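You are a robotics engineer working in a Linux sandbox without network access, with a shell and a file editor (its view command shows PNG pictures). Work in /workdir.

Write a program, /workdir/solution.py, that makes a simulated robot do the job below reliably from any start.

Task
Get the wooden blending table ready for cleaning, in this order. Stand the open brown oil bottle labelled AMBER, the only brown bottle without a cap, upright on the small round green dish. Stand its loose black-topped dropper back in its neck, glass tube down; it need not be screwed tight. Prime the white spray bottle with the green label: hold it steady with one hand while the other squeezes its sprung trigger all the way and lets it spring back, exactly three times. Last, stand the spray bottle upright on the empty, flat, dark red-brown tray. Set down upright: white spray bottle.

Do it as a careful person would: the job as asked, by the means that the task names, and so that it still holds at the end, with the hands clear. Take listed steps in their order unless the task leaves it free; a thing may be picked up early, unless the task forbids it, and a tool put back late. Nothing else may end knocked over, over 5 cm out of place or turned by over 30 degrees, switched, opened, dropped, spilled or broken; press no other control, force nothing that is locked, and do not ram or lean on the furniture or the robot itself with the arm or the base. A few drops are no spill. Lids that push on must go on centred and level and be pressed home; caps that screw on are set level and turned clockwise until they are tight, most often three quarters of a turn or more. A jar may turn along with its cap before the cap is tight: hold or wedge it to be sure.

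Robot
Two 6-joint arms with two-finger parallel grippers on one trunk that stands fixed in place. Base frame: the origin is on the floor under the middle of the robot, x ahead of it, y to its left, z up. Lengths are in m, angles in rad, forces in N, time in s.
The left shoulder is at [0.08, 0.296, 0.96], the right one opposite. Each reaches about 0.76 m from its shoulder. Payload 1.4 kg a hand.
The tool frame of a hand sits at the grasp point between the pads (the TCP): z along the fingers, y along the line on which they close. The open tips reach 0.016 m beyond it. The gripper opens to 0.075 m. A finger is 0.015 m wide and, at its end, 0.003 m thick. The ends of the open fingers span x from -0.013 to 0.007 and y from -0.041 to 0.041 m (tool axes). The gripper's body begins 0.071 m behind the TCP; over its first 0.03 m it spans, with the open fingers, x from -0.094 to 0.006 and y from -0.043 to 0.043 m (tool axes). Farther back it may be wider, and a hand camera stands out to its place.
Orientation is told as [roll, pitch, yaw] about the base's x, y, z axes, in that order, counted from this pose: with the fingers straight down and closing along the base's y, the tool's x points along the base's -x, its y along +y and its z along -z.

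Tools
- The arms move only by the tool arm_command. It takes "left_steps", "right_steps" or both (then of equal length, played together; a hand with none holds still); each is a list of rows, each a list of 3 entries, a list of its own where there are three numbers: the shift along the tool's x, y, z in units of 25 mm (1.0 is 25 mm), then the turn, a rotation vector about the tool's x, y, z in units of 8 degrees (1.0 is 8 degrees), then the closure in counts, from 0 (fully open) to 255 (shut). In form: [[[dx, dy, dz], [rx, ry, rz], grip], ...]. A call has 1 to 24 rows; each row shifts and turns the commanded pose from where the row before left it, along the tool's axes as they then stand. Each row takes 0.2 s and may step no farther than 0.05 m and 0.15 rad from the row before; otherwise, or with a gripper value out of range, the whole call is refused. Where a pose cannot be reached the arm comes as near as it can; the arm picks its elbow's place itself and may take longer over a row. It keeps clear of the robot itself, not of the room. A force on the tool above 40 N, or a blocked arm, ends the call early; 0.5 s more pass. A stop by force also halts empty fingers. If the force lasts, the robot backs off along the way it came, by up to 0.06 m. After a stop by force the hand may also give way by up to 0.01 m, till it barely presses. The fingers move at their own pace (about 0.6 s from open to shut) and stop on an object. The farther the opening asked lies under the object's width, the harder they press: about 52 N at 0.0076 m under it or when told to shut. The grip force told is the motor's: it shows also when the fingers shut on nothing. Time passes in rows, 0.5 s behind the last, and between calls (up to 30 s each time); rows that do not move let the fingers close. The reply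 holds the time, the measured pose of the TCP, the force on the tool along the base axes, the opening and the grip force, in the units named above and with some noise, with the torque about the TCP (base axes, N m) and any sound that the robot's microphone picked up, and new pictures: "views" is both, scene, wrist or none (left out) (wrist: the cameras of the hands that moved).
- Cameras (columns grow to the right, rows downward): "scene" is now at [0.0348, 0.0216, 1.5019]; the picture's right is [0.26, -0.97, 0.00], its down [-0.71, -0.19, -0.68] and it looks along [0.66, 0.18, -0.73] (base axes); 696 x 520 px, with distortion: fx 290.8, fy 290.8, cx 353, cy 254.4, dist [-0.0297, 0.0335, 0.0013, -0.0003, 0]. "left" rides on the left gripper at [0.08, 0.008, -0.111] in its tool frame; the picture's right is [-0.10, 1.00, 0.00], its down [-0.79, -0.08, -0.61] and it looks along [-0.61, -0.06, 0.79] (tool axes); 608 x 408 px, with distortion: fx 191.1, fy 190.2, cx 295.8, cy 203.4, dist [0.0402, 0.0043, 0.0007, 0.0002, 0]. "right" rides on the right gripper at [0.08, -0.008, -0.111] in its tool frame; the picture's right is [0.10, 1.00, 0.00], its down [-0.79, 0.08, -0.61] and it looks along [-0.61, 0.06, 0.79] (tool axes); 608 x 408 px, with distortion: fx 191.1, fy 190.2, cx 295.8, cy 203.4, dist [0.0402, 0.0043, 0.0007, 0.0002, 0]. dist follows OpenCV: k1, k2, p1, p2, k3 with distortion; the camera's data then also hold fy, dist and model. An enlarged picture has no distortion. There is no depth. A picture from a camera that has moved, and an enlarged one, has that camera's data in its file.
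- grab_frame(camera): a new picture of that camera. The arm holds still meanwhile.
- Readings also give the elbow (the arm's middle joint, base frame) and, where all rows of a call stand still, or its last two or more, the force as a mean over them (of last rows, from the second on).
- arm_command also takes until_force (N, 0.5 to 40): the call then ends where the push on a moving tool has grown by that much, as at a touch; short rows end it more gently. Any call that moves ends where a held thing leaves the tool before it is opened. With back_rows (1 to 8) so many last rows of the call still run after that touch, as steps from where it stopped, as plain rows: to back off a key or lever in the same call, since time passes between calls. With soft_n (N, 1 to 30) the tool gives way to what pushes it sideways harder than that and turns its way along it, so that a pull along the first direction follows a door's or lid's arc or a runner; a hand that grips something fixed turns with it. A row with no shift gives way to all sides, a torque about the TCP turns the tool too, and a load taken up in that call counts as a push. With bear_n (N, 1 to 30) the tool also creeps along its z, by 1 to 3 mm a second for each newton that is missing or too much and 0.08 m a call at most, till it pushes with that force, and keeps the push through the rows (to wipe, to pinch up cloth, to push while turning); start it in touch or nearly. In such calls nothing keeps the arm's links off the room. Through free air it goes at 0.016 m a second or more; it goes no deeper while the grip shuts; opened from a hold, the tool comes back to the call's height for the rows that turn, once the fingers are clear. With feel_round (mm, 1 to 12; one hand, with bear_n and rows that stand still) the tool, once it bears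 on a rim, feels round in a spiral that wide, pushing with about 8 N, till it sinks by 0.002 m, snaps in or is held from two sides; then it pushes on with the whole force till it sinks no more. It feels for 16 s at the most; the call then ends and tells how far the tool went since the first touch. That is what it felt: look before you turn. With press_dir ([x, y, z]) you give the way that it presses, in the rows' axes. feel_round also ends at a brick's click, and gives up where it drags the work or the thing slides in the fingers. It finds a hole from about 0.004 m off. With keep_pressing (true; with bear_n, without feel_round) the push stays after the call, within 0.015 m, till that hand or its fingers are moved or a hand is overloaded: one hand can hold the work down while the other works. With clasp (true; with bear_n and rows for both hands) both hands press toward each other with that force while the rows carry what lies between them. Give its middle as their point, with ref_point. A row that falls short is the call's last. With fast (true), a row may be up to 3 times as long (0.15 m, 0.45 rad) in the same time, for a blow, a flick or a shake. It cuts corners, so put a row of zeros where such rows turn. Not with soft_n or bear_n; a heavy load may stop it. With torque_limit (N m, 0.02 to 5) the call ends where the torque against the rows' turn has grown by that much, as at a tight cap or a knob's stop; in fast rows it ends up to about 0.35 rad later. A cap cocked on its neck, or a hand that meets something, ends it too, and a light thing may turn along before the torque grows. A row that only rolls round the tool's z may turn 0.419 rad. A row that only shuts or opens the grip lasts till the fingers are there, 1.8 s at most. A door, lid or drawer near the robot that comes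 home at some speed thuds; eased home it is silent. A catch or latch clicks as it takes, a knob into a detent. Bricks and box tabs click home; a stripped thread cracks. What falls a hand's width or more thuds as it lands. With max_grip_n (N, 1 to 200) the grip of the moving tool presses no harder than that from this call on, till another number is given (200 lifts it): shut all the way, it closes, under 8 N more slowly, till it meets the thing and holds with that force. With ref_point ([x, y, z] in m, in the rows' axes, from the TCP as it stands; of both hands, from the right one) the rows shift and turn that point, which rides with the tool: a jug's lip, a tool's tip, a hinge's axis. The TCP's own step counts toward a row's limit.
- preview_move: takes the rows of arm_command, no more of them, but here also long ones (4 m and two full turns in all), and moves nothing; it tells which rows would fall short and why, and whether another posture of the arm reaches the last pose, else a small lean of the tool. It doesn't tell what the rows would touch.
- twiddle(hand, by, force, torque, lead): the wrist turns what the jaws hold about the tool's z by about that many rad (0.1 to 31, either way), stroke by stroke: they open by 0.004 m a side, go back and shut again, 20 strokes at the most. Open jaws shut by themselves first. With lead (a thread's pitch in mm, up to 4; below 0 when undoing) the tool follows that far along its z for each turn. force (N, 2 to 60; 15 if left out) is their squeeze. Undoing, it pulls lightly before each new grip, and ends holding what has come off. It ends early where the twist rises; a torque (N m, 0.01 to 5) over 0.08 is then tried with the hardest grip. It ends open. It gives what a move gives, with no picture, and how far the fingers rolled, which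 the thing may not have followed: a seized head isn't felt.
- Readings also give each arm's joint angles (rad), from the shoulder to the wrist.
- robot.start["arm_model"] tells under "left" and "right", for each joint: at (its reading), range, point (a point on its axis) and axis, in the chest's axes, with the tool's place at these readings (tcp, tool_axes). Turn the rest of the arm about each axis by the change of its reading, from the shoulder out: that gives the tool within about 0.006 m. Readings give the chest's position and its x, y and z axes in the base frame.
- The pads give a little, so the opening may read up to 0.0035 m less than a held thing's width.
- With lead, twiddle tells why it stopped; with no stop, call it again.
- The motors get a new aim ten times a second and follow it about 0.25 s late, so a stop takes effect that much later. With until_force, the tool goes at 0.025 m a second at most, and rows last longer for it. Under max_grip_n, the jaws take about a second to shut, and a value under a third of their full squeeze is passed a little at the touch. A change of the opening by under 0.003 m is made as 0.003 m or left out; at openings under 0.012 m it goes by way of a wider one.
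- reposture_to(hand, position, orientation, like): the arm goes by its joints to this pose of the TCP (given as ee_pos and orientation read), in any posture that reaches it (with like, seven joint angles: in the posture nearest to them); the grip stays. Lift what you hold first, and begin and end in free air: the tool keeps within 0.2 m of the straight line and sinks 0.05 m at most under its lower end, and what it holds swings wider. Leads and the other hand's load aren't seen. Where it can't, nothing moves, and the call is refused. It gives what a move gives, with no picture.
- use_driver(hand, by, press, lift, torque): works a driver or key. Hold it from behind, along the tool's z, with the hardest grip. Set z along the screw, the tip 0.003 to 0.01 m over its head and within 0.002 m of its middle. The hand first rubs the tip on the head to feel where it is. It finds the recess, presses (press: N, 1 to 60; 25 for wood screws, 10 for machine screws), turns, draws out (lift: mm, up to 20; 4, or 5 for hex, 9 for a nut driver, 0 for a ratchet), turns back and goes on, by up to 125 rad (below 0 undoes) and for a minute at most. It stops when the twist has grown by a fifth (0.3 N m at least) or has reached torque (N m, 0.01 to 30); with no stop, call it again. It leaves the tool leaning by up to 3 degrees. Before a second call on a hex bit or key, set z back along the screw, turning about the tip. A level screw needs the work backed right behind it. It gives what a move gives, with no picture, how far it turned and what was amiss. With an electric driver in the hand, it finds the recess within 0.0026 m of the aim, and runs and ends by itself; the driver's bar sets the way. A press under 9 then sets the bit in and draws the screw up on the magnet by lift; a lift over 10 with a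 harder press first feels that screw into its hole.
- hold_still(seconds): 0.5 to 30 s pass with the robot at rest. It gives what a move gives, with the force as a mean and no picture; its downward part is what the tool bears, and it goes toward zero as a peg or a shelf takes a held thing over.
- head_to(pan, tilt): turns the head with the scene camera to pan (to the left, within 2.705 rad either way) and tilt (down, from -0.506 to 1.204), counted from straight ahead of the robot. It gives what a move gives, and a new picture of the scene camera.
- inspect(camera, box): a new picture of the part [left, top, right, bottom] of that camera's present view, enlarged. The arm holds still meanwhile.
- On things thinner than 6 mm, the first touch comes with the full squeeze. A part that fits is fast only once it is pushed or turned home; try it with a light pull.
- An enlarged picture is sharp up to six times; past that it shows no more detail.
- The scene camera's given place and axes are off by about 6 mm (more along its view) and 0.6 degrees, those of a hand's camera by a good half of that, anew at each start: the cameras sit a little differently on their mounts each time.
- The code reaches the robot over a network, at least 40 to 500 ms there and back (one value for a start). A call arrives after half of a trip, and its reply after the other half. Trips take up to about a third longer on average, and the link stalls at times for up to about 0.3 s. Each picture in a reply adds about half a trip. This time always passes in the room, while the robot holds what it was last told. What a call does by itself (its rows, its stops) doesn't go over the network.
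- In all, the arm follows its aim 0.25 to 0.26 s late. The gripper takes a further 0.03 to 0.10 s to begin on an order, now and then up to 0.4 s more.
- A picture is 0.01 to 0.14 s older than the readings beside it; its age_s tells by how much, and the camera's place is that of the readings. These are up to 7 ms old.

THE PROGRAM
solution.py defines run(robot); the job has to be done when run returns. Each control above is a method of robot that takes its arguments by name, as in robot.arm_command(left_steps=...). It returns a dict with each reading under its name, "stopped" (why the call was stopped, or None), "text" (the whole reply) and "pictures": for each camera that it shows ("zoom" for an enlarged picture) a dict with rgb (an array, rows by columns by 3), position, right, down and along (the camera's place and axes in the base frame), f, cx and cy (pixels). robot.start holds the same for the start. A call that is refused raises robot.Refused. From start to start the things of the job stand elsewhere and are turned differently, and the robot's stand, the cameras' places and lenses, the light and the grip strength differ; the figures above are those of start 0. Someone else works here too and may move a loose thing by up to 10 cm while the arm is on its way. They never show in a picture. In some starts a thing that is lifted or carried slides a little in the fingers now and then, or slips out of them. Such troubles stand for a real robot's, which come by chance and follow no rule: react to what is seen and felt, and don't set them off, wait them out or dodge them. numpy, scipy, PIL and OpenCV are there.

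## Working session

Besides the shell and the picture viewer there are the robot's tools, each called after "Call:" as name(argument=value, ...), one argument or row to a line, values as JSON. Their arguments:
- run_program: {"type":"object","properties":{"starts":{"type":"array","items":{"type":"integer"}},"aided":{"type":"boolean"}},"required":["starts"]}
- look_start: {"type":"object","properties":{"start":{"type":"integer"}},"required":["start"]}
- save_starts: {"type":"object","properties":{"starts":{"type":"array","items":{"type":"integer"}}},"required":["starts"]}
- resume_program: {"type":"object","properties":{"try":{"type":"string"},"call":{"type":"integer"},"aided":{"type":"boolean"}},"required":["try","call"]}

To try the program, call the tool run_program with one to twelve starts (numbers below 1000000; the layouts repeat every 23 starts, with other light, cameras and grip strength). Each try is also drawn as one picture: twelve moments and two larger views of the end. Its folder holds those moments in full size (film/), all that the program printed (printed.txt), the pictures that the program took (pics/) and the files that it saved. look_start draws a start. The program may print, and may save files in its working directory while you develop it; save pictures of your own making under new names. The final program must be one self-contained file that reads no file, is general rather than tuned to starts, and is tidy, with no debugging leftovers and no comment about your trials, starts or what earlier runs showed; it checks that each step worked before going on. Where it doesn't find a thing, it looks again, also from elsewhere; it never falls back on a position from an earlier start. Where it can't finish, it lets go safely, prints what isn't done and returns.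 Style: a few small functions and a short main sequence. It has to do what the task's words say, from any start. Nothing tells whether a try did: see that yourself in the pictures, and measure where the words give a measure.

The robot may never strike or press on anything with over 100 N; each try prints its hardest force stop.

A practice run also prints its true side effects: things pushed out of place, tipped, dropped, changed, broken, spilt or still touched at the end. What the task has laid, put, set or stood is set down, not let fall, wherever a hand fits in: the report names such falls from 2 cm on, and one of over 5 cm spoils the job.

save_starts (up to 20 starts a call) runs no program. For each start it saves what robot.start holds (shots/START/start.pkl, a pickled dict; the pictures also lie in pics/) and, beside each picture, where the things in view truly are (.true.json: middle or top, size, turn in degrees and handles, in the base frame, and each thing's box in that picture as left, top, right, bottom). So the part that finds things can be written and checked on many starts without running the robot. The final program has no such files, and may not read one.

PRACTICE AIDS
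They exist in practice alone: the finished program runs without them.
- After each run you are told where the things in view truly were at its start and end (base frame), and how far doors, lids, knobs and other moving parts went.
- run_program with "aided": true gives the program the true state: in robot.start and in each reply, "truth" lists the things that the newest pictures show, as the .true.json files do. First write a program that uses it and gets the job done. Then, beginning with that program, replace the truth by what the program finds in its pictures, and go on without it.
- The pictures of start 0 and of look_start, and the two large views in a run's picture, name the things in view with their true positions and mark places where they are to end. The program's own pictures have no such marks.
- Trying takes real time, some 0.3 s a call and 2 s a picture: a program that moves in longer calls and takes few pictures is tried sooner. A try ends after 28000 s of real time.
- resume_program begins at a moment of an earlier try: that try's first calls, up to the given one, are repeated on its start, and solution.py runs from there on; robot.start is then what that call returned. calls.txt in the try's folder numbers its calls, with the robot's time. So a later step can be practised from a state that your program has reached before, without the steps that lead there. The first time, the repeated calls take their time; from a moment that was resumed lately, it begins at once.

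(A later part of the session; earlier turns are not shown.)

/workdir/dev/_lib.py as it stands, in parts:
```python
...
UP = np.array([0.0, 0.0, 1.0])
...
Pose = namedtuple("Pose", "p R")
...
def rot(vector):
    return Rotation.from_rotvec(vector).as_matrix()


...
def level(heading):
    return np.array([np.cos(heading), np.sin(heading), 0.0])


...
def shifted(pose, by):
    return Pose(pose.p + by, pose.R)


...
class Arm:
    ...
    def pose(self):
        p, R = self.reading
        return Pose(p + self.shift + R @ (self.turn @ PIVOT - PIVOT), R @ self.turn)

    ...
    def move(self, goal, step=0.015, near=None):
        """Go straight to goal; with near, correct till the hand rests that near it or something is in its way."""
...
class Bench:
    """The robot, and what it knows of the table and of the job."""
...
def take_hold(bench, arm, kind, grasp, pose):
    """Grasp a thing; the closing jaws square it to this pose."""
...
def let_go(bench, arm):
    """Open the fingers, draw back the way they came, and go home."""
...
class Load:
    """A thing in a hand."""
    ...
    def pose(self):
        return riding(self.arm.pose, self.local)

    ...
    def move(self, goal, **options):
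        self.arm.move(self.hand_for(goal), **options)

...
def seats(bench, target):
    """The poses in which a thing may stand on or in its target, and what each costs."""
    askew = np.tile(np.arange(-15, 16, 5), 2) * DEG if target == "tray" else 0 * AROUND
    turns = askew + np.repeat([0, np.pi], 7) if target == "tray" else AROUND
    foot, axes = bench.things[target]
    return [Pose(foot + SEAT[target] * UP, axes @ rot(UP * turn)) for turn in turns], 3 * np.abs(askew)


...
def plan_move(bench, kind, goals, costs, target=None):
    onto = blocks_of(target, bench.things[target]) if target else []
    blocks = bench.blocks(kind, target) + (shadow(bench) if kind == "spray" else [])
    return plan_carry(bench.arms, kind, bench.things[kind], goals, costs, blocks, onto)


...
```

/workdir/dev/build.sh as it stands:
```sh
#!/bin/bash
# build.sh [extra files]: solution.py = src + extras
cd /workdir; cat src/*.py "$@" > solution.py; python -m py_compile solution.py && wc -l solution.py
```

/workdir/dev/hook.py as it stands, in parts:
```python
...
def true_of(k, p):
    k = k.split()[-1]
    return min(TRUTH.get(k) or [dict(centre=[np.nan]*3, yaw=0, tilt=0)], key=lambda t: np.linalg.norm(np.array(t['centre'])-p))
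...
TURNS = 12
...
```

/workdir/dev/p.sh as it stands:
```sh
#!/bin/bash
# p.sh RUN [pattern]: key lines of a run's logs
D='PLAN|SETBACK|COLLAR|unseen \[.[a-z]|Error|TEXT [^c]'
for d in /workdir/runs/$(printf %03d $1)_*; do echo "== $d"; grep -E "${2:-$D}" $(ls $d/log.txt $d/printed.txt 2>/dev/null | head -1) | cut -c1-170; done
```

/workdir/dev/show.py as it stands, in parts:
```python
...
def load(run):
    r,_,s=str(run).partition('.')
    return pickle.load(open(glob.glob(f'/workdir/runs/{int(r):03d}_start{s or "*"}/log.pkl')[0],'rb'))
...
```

```bash
cd /workdir; dev/p.sh 28 'PLAN|SETBACK|COLLAR|SURVEY|Error|TEXT [^c]|fallen|shut'
```

```text
== /workdir/runs/028_start43
#9 t9 SURVEY unseen [] gone [] fallen [] edge 0.335 clutter 27
#20 t17 SURVEY unseen [] gone [] fallen [] edge 0.335 clutter 27
#20 t17 PLAN bottle -> dish left z0.056 p25 h340->330 [0.66  0.045] [0.493 0.062]
#38 t45 shut left 0.0436 16.2 shift [-1.  -5.2 -1.3] turn [ 0.2  1.4 -1.1]
#71 t75 SURVEY unseen [] gone [] fallen [] edge 0.335 clutter 27
#71 t75 PLAN dropper -> bottle left z0.076 p40 h20->-40 [0.517 0.242] [0.494 0.061]
#90 t103 shut left 0.0261 16.5 shift [ 1.  -6.9  2.5] turn [ 0.   1.6 -0.6]
#137 t147 COLLAR False true [ 0.  0. 38.] 18 0
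#151 t161 COLLAR True true [ 0.  0. 29.] 0 0
#160 t172 SURVEY unseen [] gone [] fallen [] edge 0.335 clutter 27
#172 t191 shut right 0.0564 40.2 shift [-13.1  -8.7  -1.7] turn [ 0.5 -1.2 -1.5]
#187 t210 shut left 0.0512 57.7 shift [-5.5 -2.4 -3.6] turn [ 0.1  1.  -0.3]
#191 t214 shut left 0.0508 58.0 shift [-5.5 -2.4 -3.6] turn [ 0.1  1.  -0.3]
#195 t218 shut left 0.0502 57.6 shift [-5.5 -2.4 -3.6] turn [ 0.1  1.  -0.3]
#210 t240 SURVEY unseen [] gone [] fallen [] edge 0.335 clutter 27
#210 t240 PLAN spray -> tray left z0.187 p0 h-43->-24 [ 0.543 -0.075] [ 0.402 -0.144]
#225 t266 shut left 0.0307 40.5 shift [-3.  -1.1 -2.6] turn [ 0.1  1.4 -1.2]
#274 t321 SURVEY unseen [] gone [] fallen [] edge 0.335 clutter 27
```

```bash
cd /workdir; sed -n 36,56p runs/027_start43/calls.txt | cut -c1-200; grep -E '^#(3[6-9]|4[0-9]|5[0-2]) ' runs/027_start43/log.txt | cut -c1-170
```

```text
36 42.7 s arm_command
37 44.0 s grab_frame
38 44.4 s inspect
39 47.0 s arm_command
40 48.4 s arm_command
41 51.1 s arm_command
42 55.1 s arm_command
43 57.7 s arm_command
44 58.9 s head_to
45 59.3 s inspect
46 59.8 s inspect
47 60.3 s inspect
48 60.7 s inspect
49 61.1 s inspect
50 61.5 s inspect
51 62.0 s inspect
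52 62.4 s inspect
53 62.8 s inspect
54 65.3 s arm_command
55 69.9 s arm_command
56 70.2 s inspect
#38 t43   fit bottle q0.58 -guess [-0.3  0.3 -0.4] -true [-3.9 -6.7  0.7] lean 0.3/0
#39 t47 TEXT None stopped in row 5 (left hand): the held thing left the tool; the commanded pose is now the measured one
#39 t47 SETBACK the left hand has lost its hold
#45 t59   locate spray q0.74 -guess [ 2.7 -0.5 -0.2] -true [-1.  -1.9 -0.6] lean 0.1/0 yaw -116/-114
#46 t59   locate dropper q0.79 -guess [2.2 0.4 0. ] -true [-0.1 -7.5  0. ] lean 0.0/0
#47 t59   locate bottle q0.28 -guess [-8.7 -9.8 -0. ] -true [-235.7   93.2   -0.5] lean 0.0/0
#48 t59   locate bottle q0.49 -guess [ 0.6 -6.7  0. ] -true [  41.6 -149.7   -0.5] lean 0.0/0
#49 t59   locate bottle q0.56 -guess [-10.7  -8.1   0. ] -true [ 211.3 -119.1   24.5] lean 0.0/92
#50 t59   locate bottle q0.48 -guess [-3.5 -2.  -0. ] -true [ 1.5 -9.  -0.5] lean 0.0/0
#51 t59   locate bottle q0.37 -guess [41.6 28.6  0. ] -true [46.6 31.6 -0.5] lean 0.0/0
#52 t59   locate dish q1.00 -guess [2.2 0.  0. ] -true [-0.7 -5.1  0. ] lean 0.0/0
```

```bash
cd /workdir; cat > dev/res.py <<'E'


# resume support: take the finished steps from the truth
_binit = Bench.__init__
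def _b(self, robot):
    robot.start = dict(robot.start, pictures={s: robot.grab_frame(camera=s)['pictures'][s] for s in ('left', 'right')})
    _binit(self, robot)
    robot.grab_frame(camera='scene')
    self.handled |= {'bottle'}
    d = np.array(TRUTH['dish'][0]['centre']); b = true_of('bottle', d); c = true_of('dropper', d)
    if np.linalg.norm((b['centre'] - d)[:2]) < .02:
        self.things['bottle'] = Pose(np.array(b['centre']) - .0465 * UP, np.eye(3)); self.handled |= {'dropper'}
        if np.linalg.norm((c['centre'] - d)[:2]) < .02:
            self.things['dropper'] = shifted(self.things['bottle'], .02 * UP); self.seated = c['tilt'] < 4
Bench.__init__ = _b
def leave_start(arm): pass
E
cat > dev/only2.py <<'E'
STEPS = STEPS[:2]; TURNS = 6
E
dev/build.sh dev/hook.py dev/res.py dev/only2.py
```

```text
1653 solution.py
```

Call:
resume_program(
  try="027_start43",
  call=43,
  aided=true,
)

```text
start 43: the program ran to its end; ended at 279 s after 190 calls; force stops 0; side effects: none; picture: runs/029_start43/film.png
truly, at the start (base frame, m): dropper bottle middle [0.664, 0.05, 0.977], turned 103.0 degrees; card dish middle [0.496, 0.067, 0.935], turned -121.0 degrees; dropper cap middle [0.52, 0.25, 0.985], turned -90.0 degrees; trigger bottle of glass cleaner middle [0.542, -0.069, 1.065], turned 66.0 degrees; spray bottle trigger middle [0.527, -0.103, 1.155], turned to -0.0 degrees (shut 0.0, open 20.0); card tray middle [0.403, -0.141, 0.936], turned -99.0 degrees; dropper cap middle [0.627, 0.451, 1.004], turned -126.0 degrees; dropper bottle middle [0.627, 0.451, 0.977], turned -126.0 degrees; dropper cap middle [0.668, 0.309, 1.004], turned 72.0 degrees; dropper cap middle [0.668, 0.256, 1.004], turned -133.0 degrees;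 dropper bottle middle [0.668, 0.309, 0.977], turned 72.0 degrees; dropper cap middle [0.662, 0.207, 1.004], turned -43.0 degrees; dropper bottle middle [0.668, 0.256, 0.977], turned -133.0 degrees; dropper bottle middle [0.662, 0.207, 0.977], turned -43.0 degrees; dropper cap middle [0.631, 0.505, 1.004], turned 167.0 degrees; dropper bottle middle [0.631, 0.505, 0.977], turned 167.0 degrees
truly, at the end (base frame, m): dropper bottle middle [0.497, 0.067, 0.981], turned 169.0 degrees; card dish middle [0.496, 0.067, 0.935], turned -121.0 degrees; dropper cap middle [0.497, 0.067, 1.01], turned -141.0 degrees; trigger bottle of glass cleaner middle [0.542, -0.069, 1.065], turned 66.0 degrees; spray bottle trigger middle [0.527, -0.103, 1.155], turned to -0.0 degrees (shut 0.0, open 20.0); card tray middle [0.403, -0.141, 0.936], turned -99.0 degrees; dropper cap middle [0.627, 0.451, 1.004], turned -126.0 degrees; dropper cap middle [0.631, 0.505, 1.004], turned 167.0 degrees; dropper bottle middle [0.627, 0.451, 0.977], turned -126.0 degrees
truly, parts that move: spray bottle trigger turns from 0 (shut) to 20 (open) degrees: -0 at the start, -0 to -0 on the way, -0 at the end
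Done.
```

```bash
cd /workdir; dev/p.sh 29 'PLAN|SETBACK|COLLAR|SURVEY|Error|TEXT [^c]|fallen|shut|lower|REL'
```

```text
== /workdir/runs/029_start43
#12 t60   locate fallen bottle q0.82 -guess [-3.1  2.5 -0. ] -true [-3.8 -6.5  0.4] lean 0.0/92 yaw 167/76
#15 t60 SURVEY unseen ['bottle'] gone ['bottle'] fallen ['fallen bottle'] edge 0.335 clutter 27
#18 t60   fit fallen bottle q0.90 -guess [ 0.9  0.3 -0.7] -true [-2.9 -6.2 -0.3] lean 0.0/92 yaw 167/76
#18 t60   fit fallen bottle q0.90 -guess [ 0.9  0.3 -0.7] -true [-2.9 -6.2 -0.3] lean 0.0/92 yaw 167/76
#18 t60   fit fallen bottle q0.90 -guess [ 0.9  0.3 -0.7] -true [-2.9 -6.2 -0.3] lean 0.0/92 yaw 167/76
#29 t71   locate fallen bottle q0.82 -guess [0.5 0.6 0. ] -true [-3.4 -6.   0.4] lean 0.0/92 yaw 167/76
#31 t71 SURVEY unseen ['bottle'] gone ['bottle'] fallen ['fallen bottle'] edge 0.335 clutter 27
#31 t71 PLAN lay fallen bottle left p55 h357->330 [0.553 0.147] [0.435 0.   ]
#35 t86   locate fallen bottle q0.80 -guess [-0.  -0.1  0. ] -true [-3.4 -6.1  0.4] lean 0.0/92 yaw 167/76
#37 t86   locate fallen bottle q0.68 -guess [-1.4  7.1  3.6] -true [-4.8  1.1  4. ] lean 0.0/92 yaw 167/76
#42 t92   locate fallen bottle q0.44 -guess [ 0.3 -0.8 -0.1] -true [-3.1 -6.8  0.3] lean 0.0/92 yaw 167/76
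#44 t96 shut left 0.0446 16.1 shift [ 1.2 -6.3 -3.5] turn [ 0.5  0.9 -0.4]
#65 t123   locate fallen bottle q0.30 -guess [15.   0.3 -0. ] -true [  7.8 -11.1   0.4] lean 0.0/92 yaw 145/51
#66 t123   locate fallen bottle q0.39 -guess [  2.1 -16.6  -0. ] -true [ 220.1 -277.1    0.4] lean 0.0/92 yaw -90/51
#67 t123   locate fallen bottle q0.63 -guess [ 4.3 -6.7 -0. ] -true [-2.2 -2.5  0.4] lean 0.0/92 yaw 142/51
#69 t123 SURVEY unseen ['bottle'] gone ['bottle'] fallen ['fallen bottle'] edge 0.335 clutter 27
#69 t123 PLAN up fallen bottle right h142->39 [0.44  0.009]
#77 t147   locate fallen bottle q0.90 -guess [-0.7  8.3 -4.9] -true [-2.9  5.8 -4.5] lean 0.0/92 yaw 142/51
#82 t152   locate fallen bottle q0.86 -guess [ 4.5 -0.2  0.1] -true [ 2.4 -2.7  0.5] lean 0.0/92 yaw 142/51
#84 t156 shut right 0.0449 17.0 shift [-3.8 -8.1  4.8] turn [ 0.2 -1.6 -0.2]
#94 t176 SURVEY unseen ['bottle'] gone ['bottle'] fallen [] edge 0.335 clutter 27
#101 t179 REL est [-9.6 -4.1 59.4] err [-0.6 -1.1  1.4]
#107 t184 REL est [-0.9  2.3 62.5] err [ 0.1 -0.7  0.5]
#107 t184 lower from [-0.8  2.4 17. ]
#110 t189 lowered to [-0.4  0.2  0. ]
#120 t202 SURVEY unseen [] gone [] fallen [] edge 0.335 clutter 27
#120 t202 PLAN dropper -> bottle left z0.076 p40 h10->-40 [0.518 0.242] [0.495 0.062]
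#134 t223 shut left 0.0267 16.2 shift [ 0.3 -8.3 -2.8] turn [ 0.3  0.9 -0.9]
#158 t244 REL est [ -2.6   2.6 111.8] err [ 0.4 -0.4 -2.2]
#167 t251 REL est [  0.9   0.2 107.3] err [ 0.9 -0.8 -2.7]
#181 t266 COLLAR True true [ 0.  0. 29.] 0 0
#190 t277 SURVEY unseen [] gone [] fallen [] edge 0.335 clutter 27
```

View /workdir/runs/029_start43/film.png

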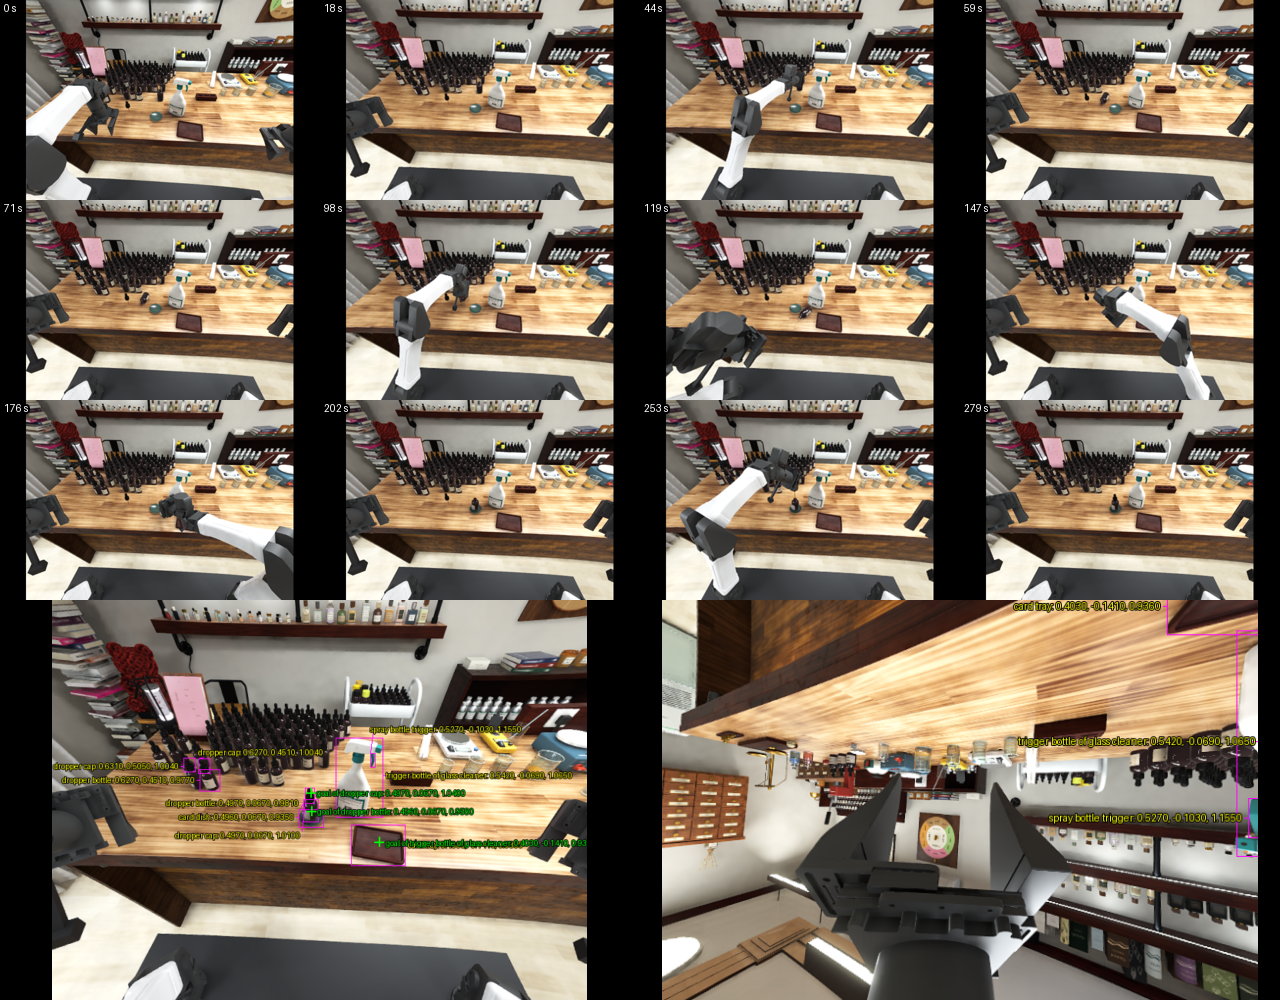

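```bash
cd /workdir
cat > dev/topple.py <<'E'

# practice fixture: lay the dropper over once, somewhere between its place and the dish
_sd = seat_dropper
def _topple(bench):
    if getattr(bench, 'toppled', 0): return _sd(bench)
    plan = plan_move(bench, 'dropper', *seats(bench, 'bottle'), 'bottle')
    if not plan: return _sd(bench)
    bench.toppled = 1
    take_hold(bench, *plan[:4]); load = Load(bench, *plan[:3]); arm = plan.arm
    load.move(shifted(load.pose, 0.012 * UP))
    way = (plan.goal.p - plan.source.p) * [1, 1, 0] * .35
    load.move(shifted(load.pose, way))
    a = np.random.default_rng(int(1e4 * abs(way[0]))).uniform(0, 6.28)
    load.move(Pose(load.pose.p, rot(.15 * level(a)) @ load.pose.R))
    let_go(bench, arm)
STEPS = [STEPS[0], (*STEPS[1][:2], _topple)]; TURNS = 9
E
dev/build.sh dev/hook.py dev/topple.py; cd dev; FALL=dropper python sim.py 'range(23)' '[0]'
```

```text
1652 solution.py
7/0 201s [[0.56 0.4 ] -155] spray>[ 0.45 -0.09]:r spray>[0.6  0.09]:r spray>[ 0.48 -0.03]:r ['the fallen dropper is out of reach'] FAIL
8/0 22s [[0.53 0.11] -58] spray>[0.46 0.24]:ln spray>[ 0.46 -0.21]:r spray>[0.57 0.24]:ln ['the fallen dropper is out of reach'] FAIL
9/0 11s [[0.49 0.35] 50] spray>[ 0.42 -0.21]:r spray>[0.6  0.09]:r spray>[ 0.42 -0.06]:r ['the fallen dropper is out of reach'] FAIL
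13/0 12s [[0.47 0.45] -175] spray>[ 0.36 -0.12]:r spray>[0.6  0.12]:ln spray>[ 0.39 -0.18]:ln ['the fallen dropper is out of reach'] FAIL
14/0 50s [[0.49 0.29] 18] spray>[ 0.6  -0.21]:rn spray>[0.48 0.  ]:rn spray>[ 0.6  -0.24]:rn ['the fallen dropper is out of reach'] FAIL
17/0 6s [[0.5  0.08] -69] UP:r UP:r UP:r UP:r UP:r UP:r ['the right arm has no clear way'] FAIL
19/0 14s [[0.61 0.37] 53] spray>[ 0.46 -0.12]:l spray>[0.46 0.24]:l spray>[ 0.6  -0.09]:l ['the fallen dropper is out of reach'] FAIL
21/0 23s [[0.43 0.31] -15] spray>[ 0.44 -0.18]:ln spray>[0.61 0.18]:l spray>[ 0.46 -0.12]:l ['the fallen dropper is out of reach'] FAIL
ok 15 of 23 mean carries 1.7826086956521738 neck 0.391304347826087
```

Call:
run_program(
  starts=[1,2,4,11],
  aided=true,
)

```text
start 1: the program ran to its end; ended at 227 s after 202 calls; force stops 0; side effects: none; picture: runs/030_start1/film.png
truly, at the start (base frame, m): dropper bottle middle [0.639, 0.292, 0.977], turned 92.0 degrees; card dish middle [0.507, 0.285, 0.935], turned 94.0 degrees; dropper cap middle [0.57, 0.4, 0.985], turned -90.0 degrees; trigger bottle of glass cleaner middle [0.588, 0.124, 1.065], turned -8.0 degrees; spray bottle trigger middle [0.551, 0.13, 1.155], turned to -0.0 degrees (shut 0.0, open 20.0); card tray middle [0.56, -0.098, 0.936], turned 35.0 degrees; dropper bottle middle [0.712, 0.357, 0.977], turned -43.0 degrees; dropper cap middle [0.712, 0.357, 1.004], turned -43.0 degrees; dropper bottle middle [0.718, 0.406, 0.977], turned -133.0 degrees; dropper cap middle [0.718, 0.406, 1.004], turned -133.0 degrees; dropper bottle middle [0.718, 0.459, 0.977], turned 72.0 degrees
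truly, at the end (base frame, m): dropper bottle middle [0.503, 0.287, 0.981], turned 83.0 degrees; card dish middle [0.507, 0.285, 0.935], turned 94.0 degrees; dropper cap middle [0.503, 0.287, 1.01], turned 5.0 degrees; trigger bottle of glass cleaner middle [0.588, 0.124, 1.065], turned -8.0 degrees; spray bottle trigger middle [0.551, 0.13, 1.155], turned to -0.0 degrees (shut 0.0, open 20.0); card tray middle [0.56, -0.098, 0.936], turned 35.0 degrees
truly, parts that move: spray bottle trigger turns from 0 (shut) to 20 (open) degrees: -0 at the start, -0 to -0 on the way, -0 at the end
Done.

start 2: the program ran to its end; ended at 209 s after 201 calls; force stops 0; side effects: none; picture: runs/030_start2/film.png
truly, at the start (base frame, m): dropper bottle middle [0.593, 0.134, 0.977], turned 99.0 degrees; card dish middle [0.44, 0.108, 0.935], turned 85.0 degrees; dropper cap middle [0.57, 0.3, 0.985], turned -90.0 degrees; trigger bottle of glass cleaner middle [0.465, 0.011, 1.065], turned -11.0 degrees; spray bottle trigger middle [0.429, 0.018, 1.155], turned to -0.0 degrees (shut 0.0, open 20.0); card tray middle [0.621, -0.106, 0.936], turned 91.0 degrees; dropper bottle middle [0.712, 0.257, 0.977], turned -43.0 degrees; dropper bottle middle [0.718, 0.306, 0.977], turned -133.0 degrees; dropper bottle middle [0.718, 0.359, 0.977], turned 72.0 degrees; dropper bottle middle [0.677, 0.501, 0.977], turned -126.0 degrees; dropper cap middle [0.712, 0.257, 1.004], turned -43.0 degrees; dropper cap middle [0.718, 0.306, 1.004], turned -133.0 degrees; dropper cap middle [0.718, 0.359, 1.004], turned 72.0 degrees; blotter stand middle [0.74, -0.25, 0.95], turned -90.0 degrees; dropper cap middle [0.677, 0.501, 1.004], turned -126.0 degrees
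truly, at the end (base frame, m): dropper bottle middle [0.442, 0.114, 0.981], turned 41.0 degrees; card dish middle [0.44, 0.108, 0.935], turned 85.0 degrees; dropper cap middle [0.442, 0.114, 1.01], turned -51.0 degrees; trigger bottle of glass cleaner middle [0.465, 0.011, 1.065], turned -11.0 degrees; spray bottle trigger middle [0.429, 0.018, 1.155], turned to -0.0 degrees (shut 0.0, open 20.0); card tray middle [0.621, -0.106, 0.936], turned 91.0 degrees
truly, parts that move: spray bottle trigger turns from 0 (shut) to 20 (open) degrees: -0 at the start, -0 to -0 on the way, -0 at the end
Done.

start 4: the program ran to its end; ended at 1201 s after 940 calls; force stops 0; side effects: none; picture: runs/030_start4/film.png
truly, at the start (base frame, m): dropper bottle middle [0.683, 0.208, 0.977], turned -175.0 degrees; card dish middle [0.451, 0.244, 0.935], turned 49.0 degrees; dropper cap middle [0.57, 0.45, 0.985], turned -90.0 degrees; trigger bottle of glass cleaner middle [0.583, 0.142, 1.065], turned 7.0 degrees; spray bottle trigger middle [0.546, 0.137, 1.155], turned to -0.0 degrees (shut 0.0, open 20.0); card tray middle [0.521, -0.023, 0.936], turned -65.0 degrees; dropper bottle middle [0.712, 0.407, 0.977], turned -43.0 degrees
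truly, at the end (base frame, m): dropper bottle middle [0.463, 0.247, 0.981], turned -173.0 degrees; card dish middle [0.451, 0.244, 0.935], turned 49.0 degrees; dropper cap middle [0.463, 0.247, 1.01], turned 87.0 degrees; trigger bottle of glass cleaner middle [0.456, -0.187, 1.065], turned -61.0 degrees; spray bottle trigger middle [0.438, -0.155, 1.155], turned to -0.0 degrees (shut 0.0, open 20.0); card tray middle [0.521, -0.023, 0.936], turned -65.0 degrees
truly, parts that move: spray bottle trigger turns from 0 (shut) to 20 (open) degrees: -0 at the start, -0 to -0 on the way, -0 at the end
the tube missed the neck
the tube missed the neck
the tube missed the neck
the tube missed the neck
the tube missed the neck
the tube missed the neck
the tube missed the neck
the tube missed the neck
the tube missed the neck
the left hand did not get to the fallen dropper
the tube missed the neck
the tube missed the neck
the tube missed the neck
Done.

start 11: the program ran to its end; ended at 365 s after 407 calls; force stops 0; side effects: none; picture: runs/030_start11/film.png
truly, at the start (base frame, m): dropper bottle middle [0.644, 0.179, 0.977], turned -80.0 degrees; card dish middle [0.455, 0.234, 0.935], turned -131.0 degrees; dropper cap middle [0.57, 0.3, 0.985], turned -90.0 degrees; trigger bottle of glass cleaner middle [0.562, 0.023, 1.065], turned 103.0 degrees; spray bottle trigger middle [0.57, -0.013, 1.155], turned to -0.0 degrees (shut 0.0, open 20.0); card tray middle [0.473, -0.235, 0.936], turned 3.0 degrees; dropper bottle middle [0.712, 0.257, 0.977], turned -43.0 degrees; dropper bottle middle [0.718, 0.306, 0.977], turned -133.0 degrees; dropper bottle middle [0.718, 0.359, 0.977], turned 72.0 degrees; dropper bottle middle [0.677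, 0.501, 0.977], turned -126.0 degrees; dropper cap middle [0.712, 0.257, 1.004], turned -43.0 degrees; dropper cap middle [0.718, 0.306, 1.004], turned -133.0 degrees; dropper cap middle [0.718, 0.359, 1.004], turned 72.0 degrees; dropper cap middle [0.677, 0.501, 1.004], turned -126.0 degrees
truly, at the end (base frame, m): dropper bottle middle [0.459, 0.235, 0.981], turned -90.0 degrees; card dish middle [0.455, 0.234, 0.935], turned -131.0 degrees; dropper cap middle [0.698, 0.284, 0.973], turned -83.0 degrees; trigger bottle of glass cleaner middle [0.482, -0.089, 1.065], turned 135.0 degrees; spray bottle trigger middle [0.508, -0.115, 1.155], turned to -0.0 degrees (shut 0.0, open 20.0); card tray middle [0.473, -0.235, 0.936], turned 3.0 degrees
truly, parts that move: spray bottle trigger turns from 0 (shut) to 20 (open) degrees: -0 at the start, -0 to -0 on the way, -0 at the end
the dropper is not to be seen
the dropper is not to be seen
there is no way to reach and carry the thing
there is no way to reach and carry the thing
Not done: stand the dropper in the neck
```

```bash
cd /workdir; dev/p.sh 30 'PLAN|SETBACK|COLLAR|SURVEY unseen \[.[a-z]|Error|TEXT [^c]|shut' | cut -c1-140; grep -E 'REL|tube px|fit dropper' runs/030_start4/log.txt | head -70 | cut -c1-140
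```

```text
== /workdir/runs/030_start1
#19 t17 PLAN bottle -> dish left z0.056 p35 h10->-0 [0.645 0.288] [0.512 0.28 ]
#36 t42 shut left 0.0443 18.7 shift [ 1.8 -8.5  0.8] turn [-0.6 -0.6 -2. ]
#84 t92 shut left 0.0257 19.5 shift [-4.9 -7.7  2.7] turn [-1.2 -0.1 -1.8]
#101 t106 SURVEY unseen ['dropper'] gone ['dropper'] fallen ['fallen dropper'] edge 0.39 clutter 17
#101 t106 PLAN up fallen dropper left h124->18 [0.553 0.457]
#122 t141 shut left 0.0262 18.4 shift [ 0.7 -8.8  3.9] turn [ 1.  -0.9 -1.9]
#132 t161 SURVEY unseen ['dropper'] gone ['dropper'] fallen [] edge 0.39 clutter 17
#181 t202 COLLAR False true [ 1. -1. 37.] 16 0
#193 t215 COLLAR True true [ 0.  0. 29.] 0 0
== /workdir/runs/030_start11
#19 t14 PLAN bottle -> dish left z0.056 p35 h0->-10 [0.639 0.179] [0.45  0.233]
#32 t34 shut left 0.0439 16.5 shift [-14.4   0.9   1.5] turn [ 0.9 -1.9  0.9]
#83 t82 shut left 0.0271 16.5 shift [-12.1   0.1   3.4] turn [ 0.5 -2.3  1.4]
#104 t94 SURVEY unseen ['dropper'] gone ['dropper'] fallen [] edge 0.38 clutter 22
#104 t94 PLAN spray -> None right z0.187 p0 h-2->15 [0.557 0.024] [ 0.6  -0.15]
#117 t117 shut right 0.0313 42.9 shift [-7.1 -2.8  2.4] turn [-1.1 -0.9 -0.4]
#173 t162 SURVEY unseen ['dropper'] gone ['dropper'] fallen [] edge 0.38 clutter 23
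#205 t191 SETBACK the dropper is not to be seen
#220 t192 SURVEY unseen ['dropper'] gone ['dropper'] fallen [] edge 0.38 clutter 23
#250 t220 SETBACK the dropper is not to be seen
#265 t221 SURVEY unseen ['dropper'] gone ['dropper'] fallen [] edge 0.38 clutter 23
#277 t237 PLAN spray -> None right z0.187 p0 h14->15 [ 0.598 -0.147] [ 0.57 -0.09]
#290 t252 shut right 0.0315 42.8 shift [-6.6 -0.5  5.1] turn [-1.  -1.1 -0.7]
#336 t291 PLAN spray -> None left z0.065 p20 h-66->-45 [ 0.559 -0.092] [ 0.475 -0.09 ]
#352 t315 shut left 0.0564 43.6 shift [-18.2   2.7   2.3] turn [-0.1 -1.5  3.1]
#395 t358 SETBACK there is no way to reach and carry the thing
#401 t361 SETBACK there is no way to reach and carry the thing
== /workdir/runs/030_start2
#19 t15 PLAN bottle -> dish left z0.056 p35 h340->280 [0.599 0.137] [0.446 0.11 ]
#34 t35 shut left 0.0428 17.2 shift [-6.   6.4  2.2] turn [ 0.6 -3.  -1.2]
#92 t93 shut left 0.0266 16.0 shift [-7.5 -0.   4.4] turn [ 1.3 -2.6 -1.9]
#109 t107 SURVEY unseen ['dropper'] gone ['dropper'] fallen ['fallen dropper'] edge 0.39 clutter 24
#109 t107 PLAN up fallen dropper left h110->-3 [0.438 0.28 ]
#127 t135 shut left 0.0269 16.4 shift [-7.6  6.6  6.3] turn [ 3.3  1.1 -0.5]
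#136 t153 SURVEY unseen ['dropper'] gone ['dropper'] fallen [] edge 0.39 clutter 24
#175 t182 COLLAR False true [ 1.  0. 38.] 16 0
#192 t197 COLLAR True true [ 0.  0. 29.] 0 0
== /workdir/runs/030_start4
#12 t10 SURVEY unseen ['bottle'] gone ['bottle'] fallen [] edge 0.39 clutter 16
#26 t22 SURVEY unseen ['bottle'] gone ['bottle'] fallen [] edge 0.39 clutter 16
#26 t22 PLAN spray -> None left z0.065 p20 h6->300 [0.588 0.144] [ 0.46 -0.18]
#44 t56 shut left 0.0563 43.3 shift [10.4  3.1 -4.1] turn [-0.5  2.7  0.6]
#99 t128 PLAN bottle -> dish left z0.056 p30 h350->350 [0.685 0.207] [0.454 0.243]
#117 t159 shut left 0.043 16.1 shift [12.1  0.3 -1.7] turn [ 0.1  3.6 -2.1]
#168 t226 shut left 0.0262 16.6 shift [11.8 -4.2  1. ] turn [ 0.2  3.7 -1.7]
#185 t241 SURVEY unseen ['dropper'] gone ['dropper'] fallen ['fallen dropper'] edge 0.385 clutter 15
#185 t241 PLAN lay fallen dropper left p55 h43->30 [0.583 0.243] [0.455 0.09 ]
#203 t278 shut left 0.0269 16.1 shift [13.1  2.3 -2.2] turn [-1.8  2.3 -0.2]
#224 t303 SURVEY unseen ['dropper'] gone ['dropper'] fallen ['fallen dropper'] edge 0.385 clutter 15
#224 t303 PLAN up fallen dropper left h-150->-27 [0.457 0.097]
#242 t343 shut left 0.0271 16.2 shift [12.3  3.8 -1.9] turn [ 2.7 -0.9 -0.5]
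#250 t363 SURVEY unseen ['dropper'] gone ['dropper'] fallen [] edge 0.385 clutter 15
#285 t403 SETBACK the tube missed the neck
#290 t409 SURVEY unseen ['dropper'] gone ['dropper'] fallen [] edge 0.385 clutter 15
#321 t443 SETBACK the tube missed the neck
#327 t449 SURVEY unseen ['dropper'] gone ['dropper'] fallen [] edge 0.385 clutter 15
#349 t474 SETBACK the tube missed the neck
#354 t479 SURVEY unseen ['dropper'] gone ['dropper'] fallen [] edge 0.385 clutter 15
#389 t518 SETBACK the tube missed the neck
#400 t531 SURVEY unseen ['dropper'] gone ['dropper'] fallen [] edge 0.385 clutter 15
#427 t563 SETBACK the tube missed the neck
#434 t572 SURVEY unseen ['dropper'] gone ['dropper'] fallen [] edge 0.385 clutter 15
#471 t615 SETBACK the tube missed the neck
#478 t624 SURVEY unseen ['dropper'] gone ['dropper'] fallen [] edge 0.385 clutter 15
#510 t659 SETBACK the tube missed the neck
#518 t669 SURVEY unseen ['dropper'] gone ['dropper'] fallen [] edge 0.385 clutter 15
#551 t706 SETBACK the tube missed the neck
#558 t715 SURVEY unseen ['dropper'] gone ['dropper'] fallen [] edge 0.385 clutter 15
#597 t757 SETBACK the tube missed the neck
#604 t766 SURVEY unseen ['dropper'] gone ['dropper'] fallen [] edge 0.385 clutter 15
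#654 t816 SURVEY unseen ['dropper'] gone ['dropper'] fallen ['fallen dropper'] edge 0.39 clutter 15
#654 t816 PLAN lay fallen dropper left p75 h-32->-120 [0.468 0.08 ] [0.46 0.09]
#670 t855 shut left 0.0309 16.2 shift [15.8  1.  -2.3] turn [ 0.1  3.5 -1.2]
#694 t888 SURVEY unseen ['dropper'] gone ['dropper'] fallen ['fallen dropper'] edge 0.39 clutter 15
#694 t888 PLAN up fallen dropper left h-116->-30 [0.445 0.08 ]
#711 t924 SETBACK the left hand did not get to the fallen dropper
#728 t943 SURVEY unseen ['dropper'] gone ['dropper'] fallen ['fallen dropper'] edge 0.39 clutter 15
#728 t943 PLAN up fallen dropper left h-113->-30 [0.441 0.083]
#745 t979 shut left 0.0269 16.5 shift [12.2  5.7  0.7] turn [ 2.   1.5 -0.3]
#752 t996 SURVEY unseen ['dropper'] gone ['dropper'] fallen [] edge 0.39 clutter 15
#798 t1046 SETBACK the tube missed the neck
#803 t1051 SURVEY unseen ['dropper'] gone ['dropper'] fallen [] edge 0.39 clutter 15
#836 t1084 SETBACK the tube missed the neck
#842 t1091 SURVEY unseen ['dropper'] gone ['dropper'] fallen [] edge 0.39 clutter 15
#880 t1132 SETBACK the tube missed the neck
#885 t1137 SURVEY unseen ['dropper'] gone ['dropper'] fallen [] edge 0.39 clutter 15
#931 t1185 COLLAR True true [ 0.  0. 29.] 0 0
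#14 t10   fit dropper q0.91 -guess [ 2.6  2.  -2.2] -true [ 7.1 -2.9 -2.2] lean 0.0/0
#14 t10   fit dropper q0.91 -guess [ 2.5  2.  -2.2] -true [ 7.1 -2.9 -2.2] lean 0.0/0
#14 t10   fit dropper q0.91 -guess [ 2.5  2.  -2.2] -true [ 7.1 -2.9 -2.2] lean 0.0/0
#133 t175 REL est [ 1.5 -3.3 73.1] err [ 0.5 -0.3  0.1]
#141 t184 REL est [-1.1  0.3 62.1] err [-0.1 -0.7  1.1]
#252 t363   fit dropper q0.35 -guess [ 3.  -0.8  6.6] -true [ 5.4  3.8 -0.8] lean 4.9/14
#255 t368   fit dropper q0.27 -guess [ 3.8  2.2 14.1] -true [7.  7.  5.8] lean 1.6/9
#263 t378   fit dropper q0.42 -guess [ 6.5 -1.9  8. ] -true [13.6 -0.7 -2.4] lean 1.7/10
#264 t378   tube px [28.2 20. ] sure 1.72
#264 t378   fit dropper q0.32 -guess [-2.7  5.1  5.9] -true [ 6.9  3.4 -4.6] lean 4.0/10
#264 t378 REL est [  4.6  -1.7 114.8] err [ 0.6  1.3 -4.2]
#269 t383   fit dropper q0.42 -guess [ 7.3 -2.   9.8] -true [15.6 -2.2 -1.2] lean 3.4/6
#270 t383   tube px [16.5 17.2] sure 0.98
#270 t383   fit dropper q0.28 -guess [1.2 1.  6.7] -true [ 8.9  1.2 -4.4] lean 4.2/6
#270 t383 REL est [  0.7  -1.4 111.1] err [ 0.7  0.6 -4.9]
#278 t392   fit dropper q0.44 -guess [ 7.2 -2.1 10. ] -true [15.2 -0.8 -1. ] lean 3.5/6
#279 t392   tube px [31.8 19.9] sure 1.56
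#279 t392   fit dropper q0.47 -guess [-3.7  5.2  6.8] -true [ 8.7  3.2 -4.1] lean 2.3/6
#279 t392 REL est [  1.3   0.  114.3] err [ 2.3  1.  -3.7]
#292 t409   fit dropper q0.44 -guess [ 2.6  1.1 15.2] -true [9.7 2.2 4.8] lean 8.3/2
#300 t418   fit dropper q0.38 -guess [ 2.6 -0.2  5.6] -true [ 8.9  0.8 -4.9] lean 1.5/10
#301 t418   tube px [15.8  5.9] sure 1.61
#301 t418   fit dropper q0.42 -guess [-0.9  4.5  6.6] -true [ 7.7  2.7 -4.2] lean 5.3/10
#301 t418 REL est [  2.1   4.2 107.2] err [ 1.1  1.2 -3.8]
#305 t423   fit dropper q0.47 -guess [ 7.3 -0.3  8.9] -true [13.9 -0.4 -1.4] lean 3.5/7
#306 t423   tube px [23.5 15.2] sure 1.39
#306 t423   fit dropper q0.34 -guess [-0.8  4.7  5.9] -true [ 7.4  2.1 -4.4] lean 0.8/7
#306 t423 REL est [ -0.2  -1.4 110. ] err [ 0.8  0.6 -4. ]
#314 t432   fit dropper q0.40 -guess [ 5.9 -1.1  7. ] -true [13.1  0.1 -3.4] lean 3.7/8
#315 t432   tube px [24.2 17.2] sure 1.67
#315 t432   fit dropper q0.26 -guess [-1.1  5.2  5.4] -true [ 7.1  3.2 -4.9] lean 0.3/8
#315 t432 REL est [  1.1   0.2 113. ] err [ 2.1  1.2 -4. ]
#329 t449   fit dropper q0.54 -guess [ 9.6 -0.1 13.5] -true [17.7 -0.8  2.1] lean 4.9/4
#337 t459   fit dropper q0.31 -guess [2.8 0.3 5.9] -true [ 7.   1.  -4.2] lean 1.3/10
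#338 t459   tube px [16.   8.6] sure 1.72
#338 t459   fit dropper q0.40 -guess [-1.8  4.5  5.5] -true [ 4.1  2.9 -4.7] lean 3.8/10
#338 t459 REL est [ -0.4   3.1 111.6] err [-0.4  1.1 -4.4]
#342 t463   fit dropper q0.43 -guess [ 7.2 -0.9  9.3] -true [12.7 -0.  -1.4] lean 3.1/7
#343 t463   tube px [24.3 20. ] sure 1.44
#343 t463   fit dropper q0.20 -guess [-1.8  3.7  5.5] -true [ 4.2  3.2 -5.2] lean 1.8/7
#343 t463 REL est [  0.7   0.1 110.9] err [ 0.7  1.1 -5.1]
#356 t479   fit dropper q0.42 -guess [ 7.9 -0.8 10.3] -true [12.2 -0.8 -2.3] lean 4.4/6
#364 t489   fit dropper q0.53 -guess [ 8.1 -2.8  8.9] -true [17.3 -2.2 -2.3] lean 3.4/11
#365 t489   tube px [33.1 18.5] sure 1.67
#365 t489   fit dropper q0.46 -guess [-2.   5.9  8.1] -true [11.3  2.1 -3.6] lean 8.5/11
#365 t489 REL est [  7.9  -0.7 114.7] err [ 3.9  0.3 -3.3]
#371 t496   fit dropper q0.42 -guess [ 3.8  1.3 15.3] -true [12.3  1.3  4.8] lean 8.9/3
#372 t496   tube px [23.6 14. ] sure 1.17
#372 t496   fit dropper q0.35 -guess [-2.5  7.8 13.5] -true [8.4 4.5 3.5] lean 5.2/3
#372 t496 REL est [ -4.1   2.7 116.8] err [0.9 2.7 3.8]
#377 t502   fit dropper q0.53 -guess [ 0.3  9.  29.7] -true [ 8.9 11.  19.1] lean 5.0/8
#378 t502   tube px [-8.5 -8.9] sure 0.09
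#378 t502   fit dropper q0.58 -guess [ 3.2  7.5 31.5] -true [11.4  9.8 20.9] lean 5.5/8
#378 t502 REL est [  1.9   6.9 129.3] err [ 3.9  7.9 21.3]
#384 t510   fit dropper q0.37 -guess [ 2.  -1.2 15.3] -true [11.1  0.8  4.3] lean 1.1/12
#385 t510   tube px [21.   8.6] sure 0.85
#385 t510   fit dropper q0.23 -guess [-1.6  5.5 15.1] -true [8.6 4.1 3.9] lean 4.7/12
#385 t510 REL est [  4.   -1.9 122.3] err [ 4.   5.1 21.3]
#402 t531   fit dropper q0.00 -guess [0. 0. 0.] -true [  8.6  -0.3 -10.1] lean 3.7/11
#411 t541   fit dropper q0.31 -guess [ 2.8  0.  12.8] -true [10.8  0.2  2.6] lean 0.9/13
#412 t541   tube px [25.2 10.5] sure 1.39
#412 t541   fit dropper q0.27 -guess [-1.7  8.5 13.1] -true [8.7 3.7 2.7] lean 5.2/13
#412 t541 REL est [  4.4   5.3 121. ] err [ 4.4  6.3 22. ]
#417 t547   fit dropper q0.15 -guess [ 0.8 -0.  14. ] -true [8.1 0.9 3.7] lean 1.6/14
#418 t547   tube px [15.2 10.5] sure 1.22
#418 t547   fit dropper q0.19 -guess [-4.4  3.6 14.2] -true [4.3 3.3 3.9] lean 3.0/14
#418 t547 REL est [  0.1   0.6 112.1] err [ 4.1  5.6 22.1]
#436 t572   fit dropper q0.26 -guess [ 1.7  7.9 30.1] -true [10.4  7.3 19.7] lean 5.3/21
#444 t582   fit dropper q0.00 -guess [0. 0. 0.] -true [  6.4  -3.1 -10.9] lean 1.2/23
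#445 t582   tube px [22.2 28.3] sure 1.62
```

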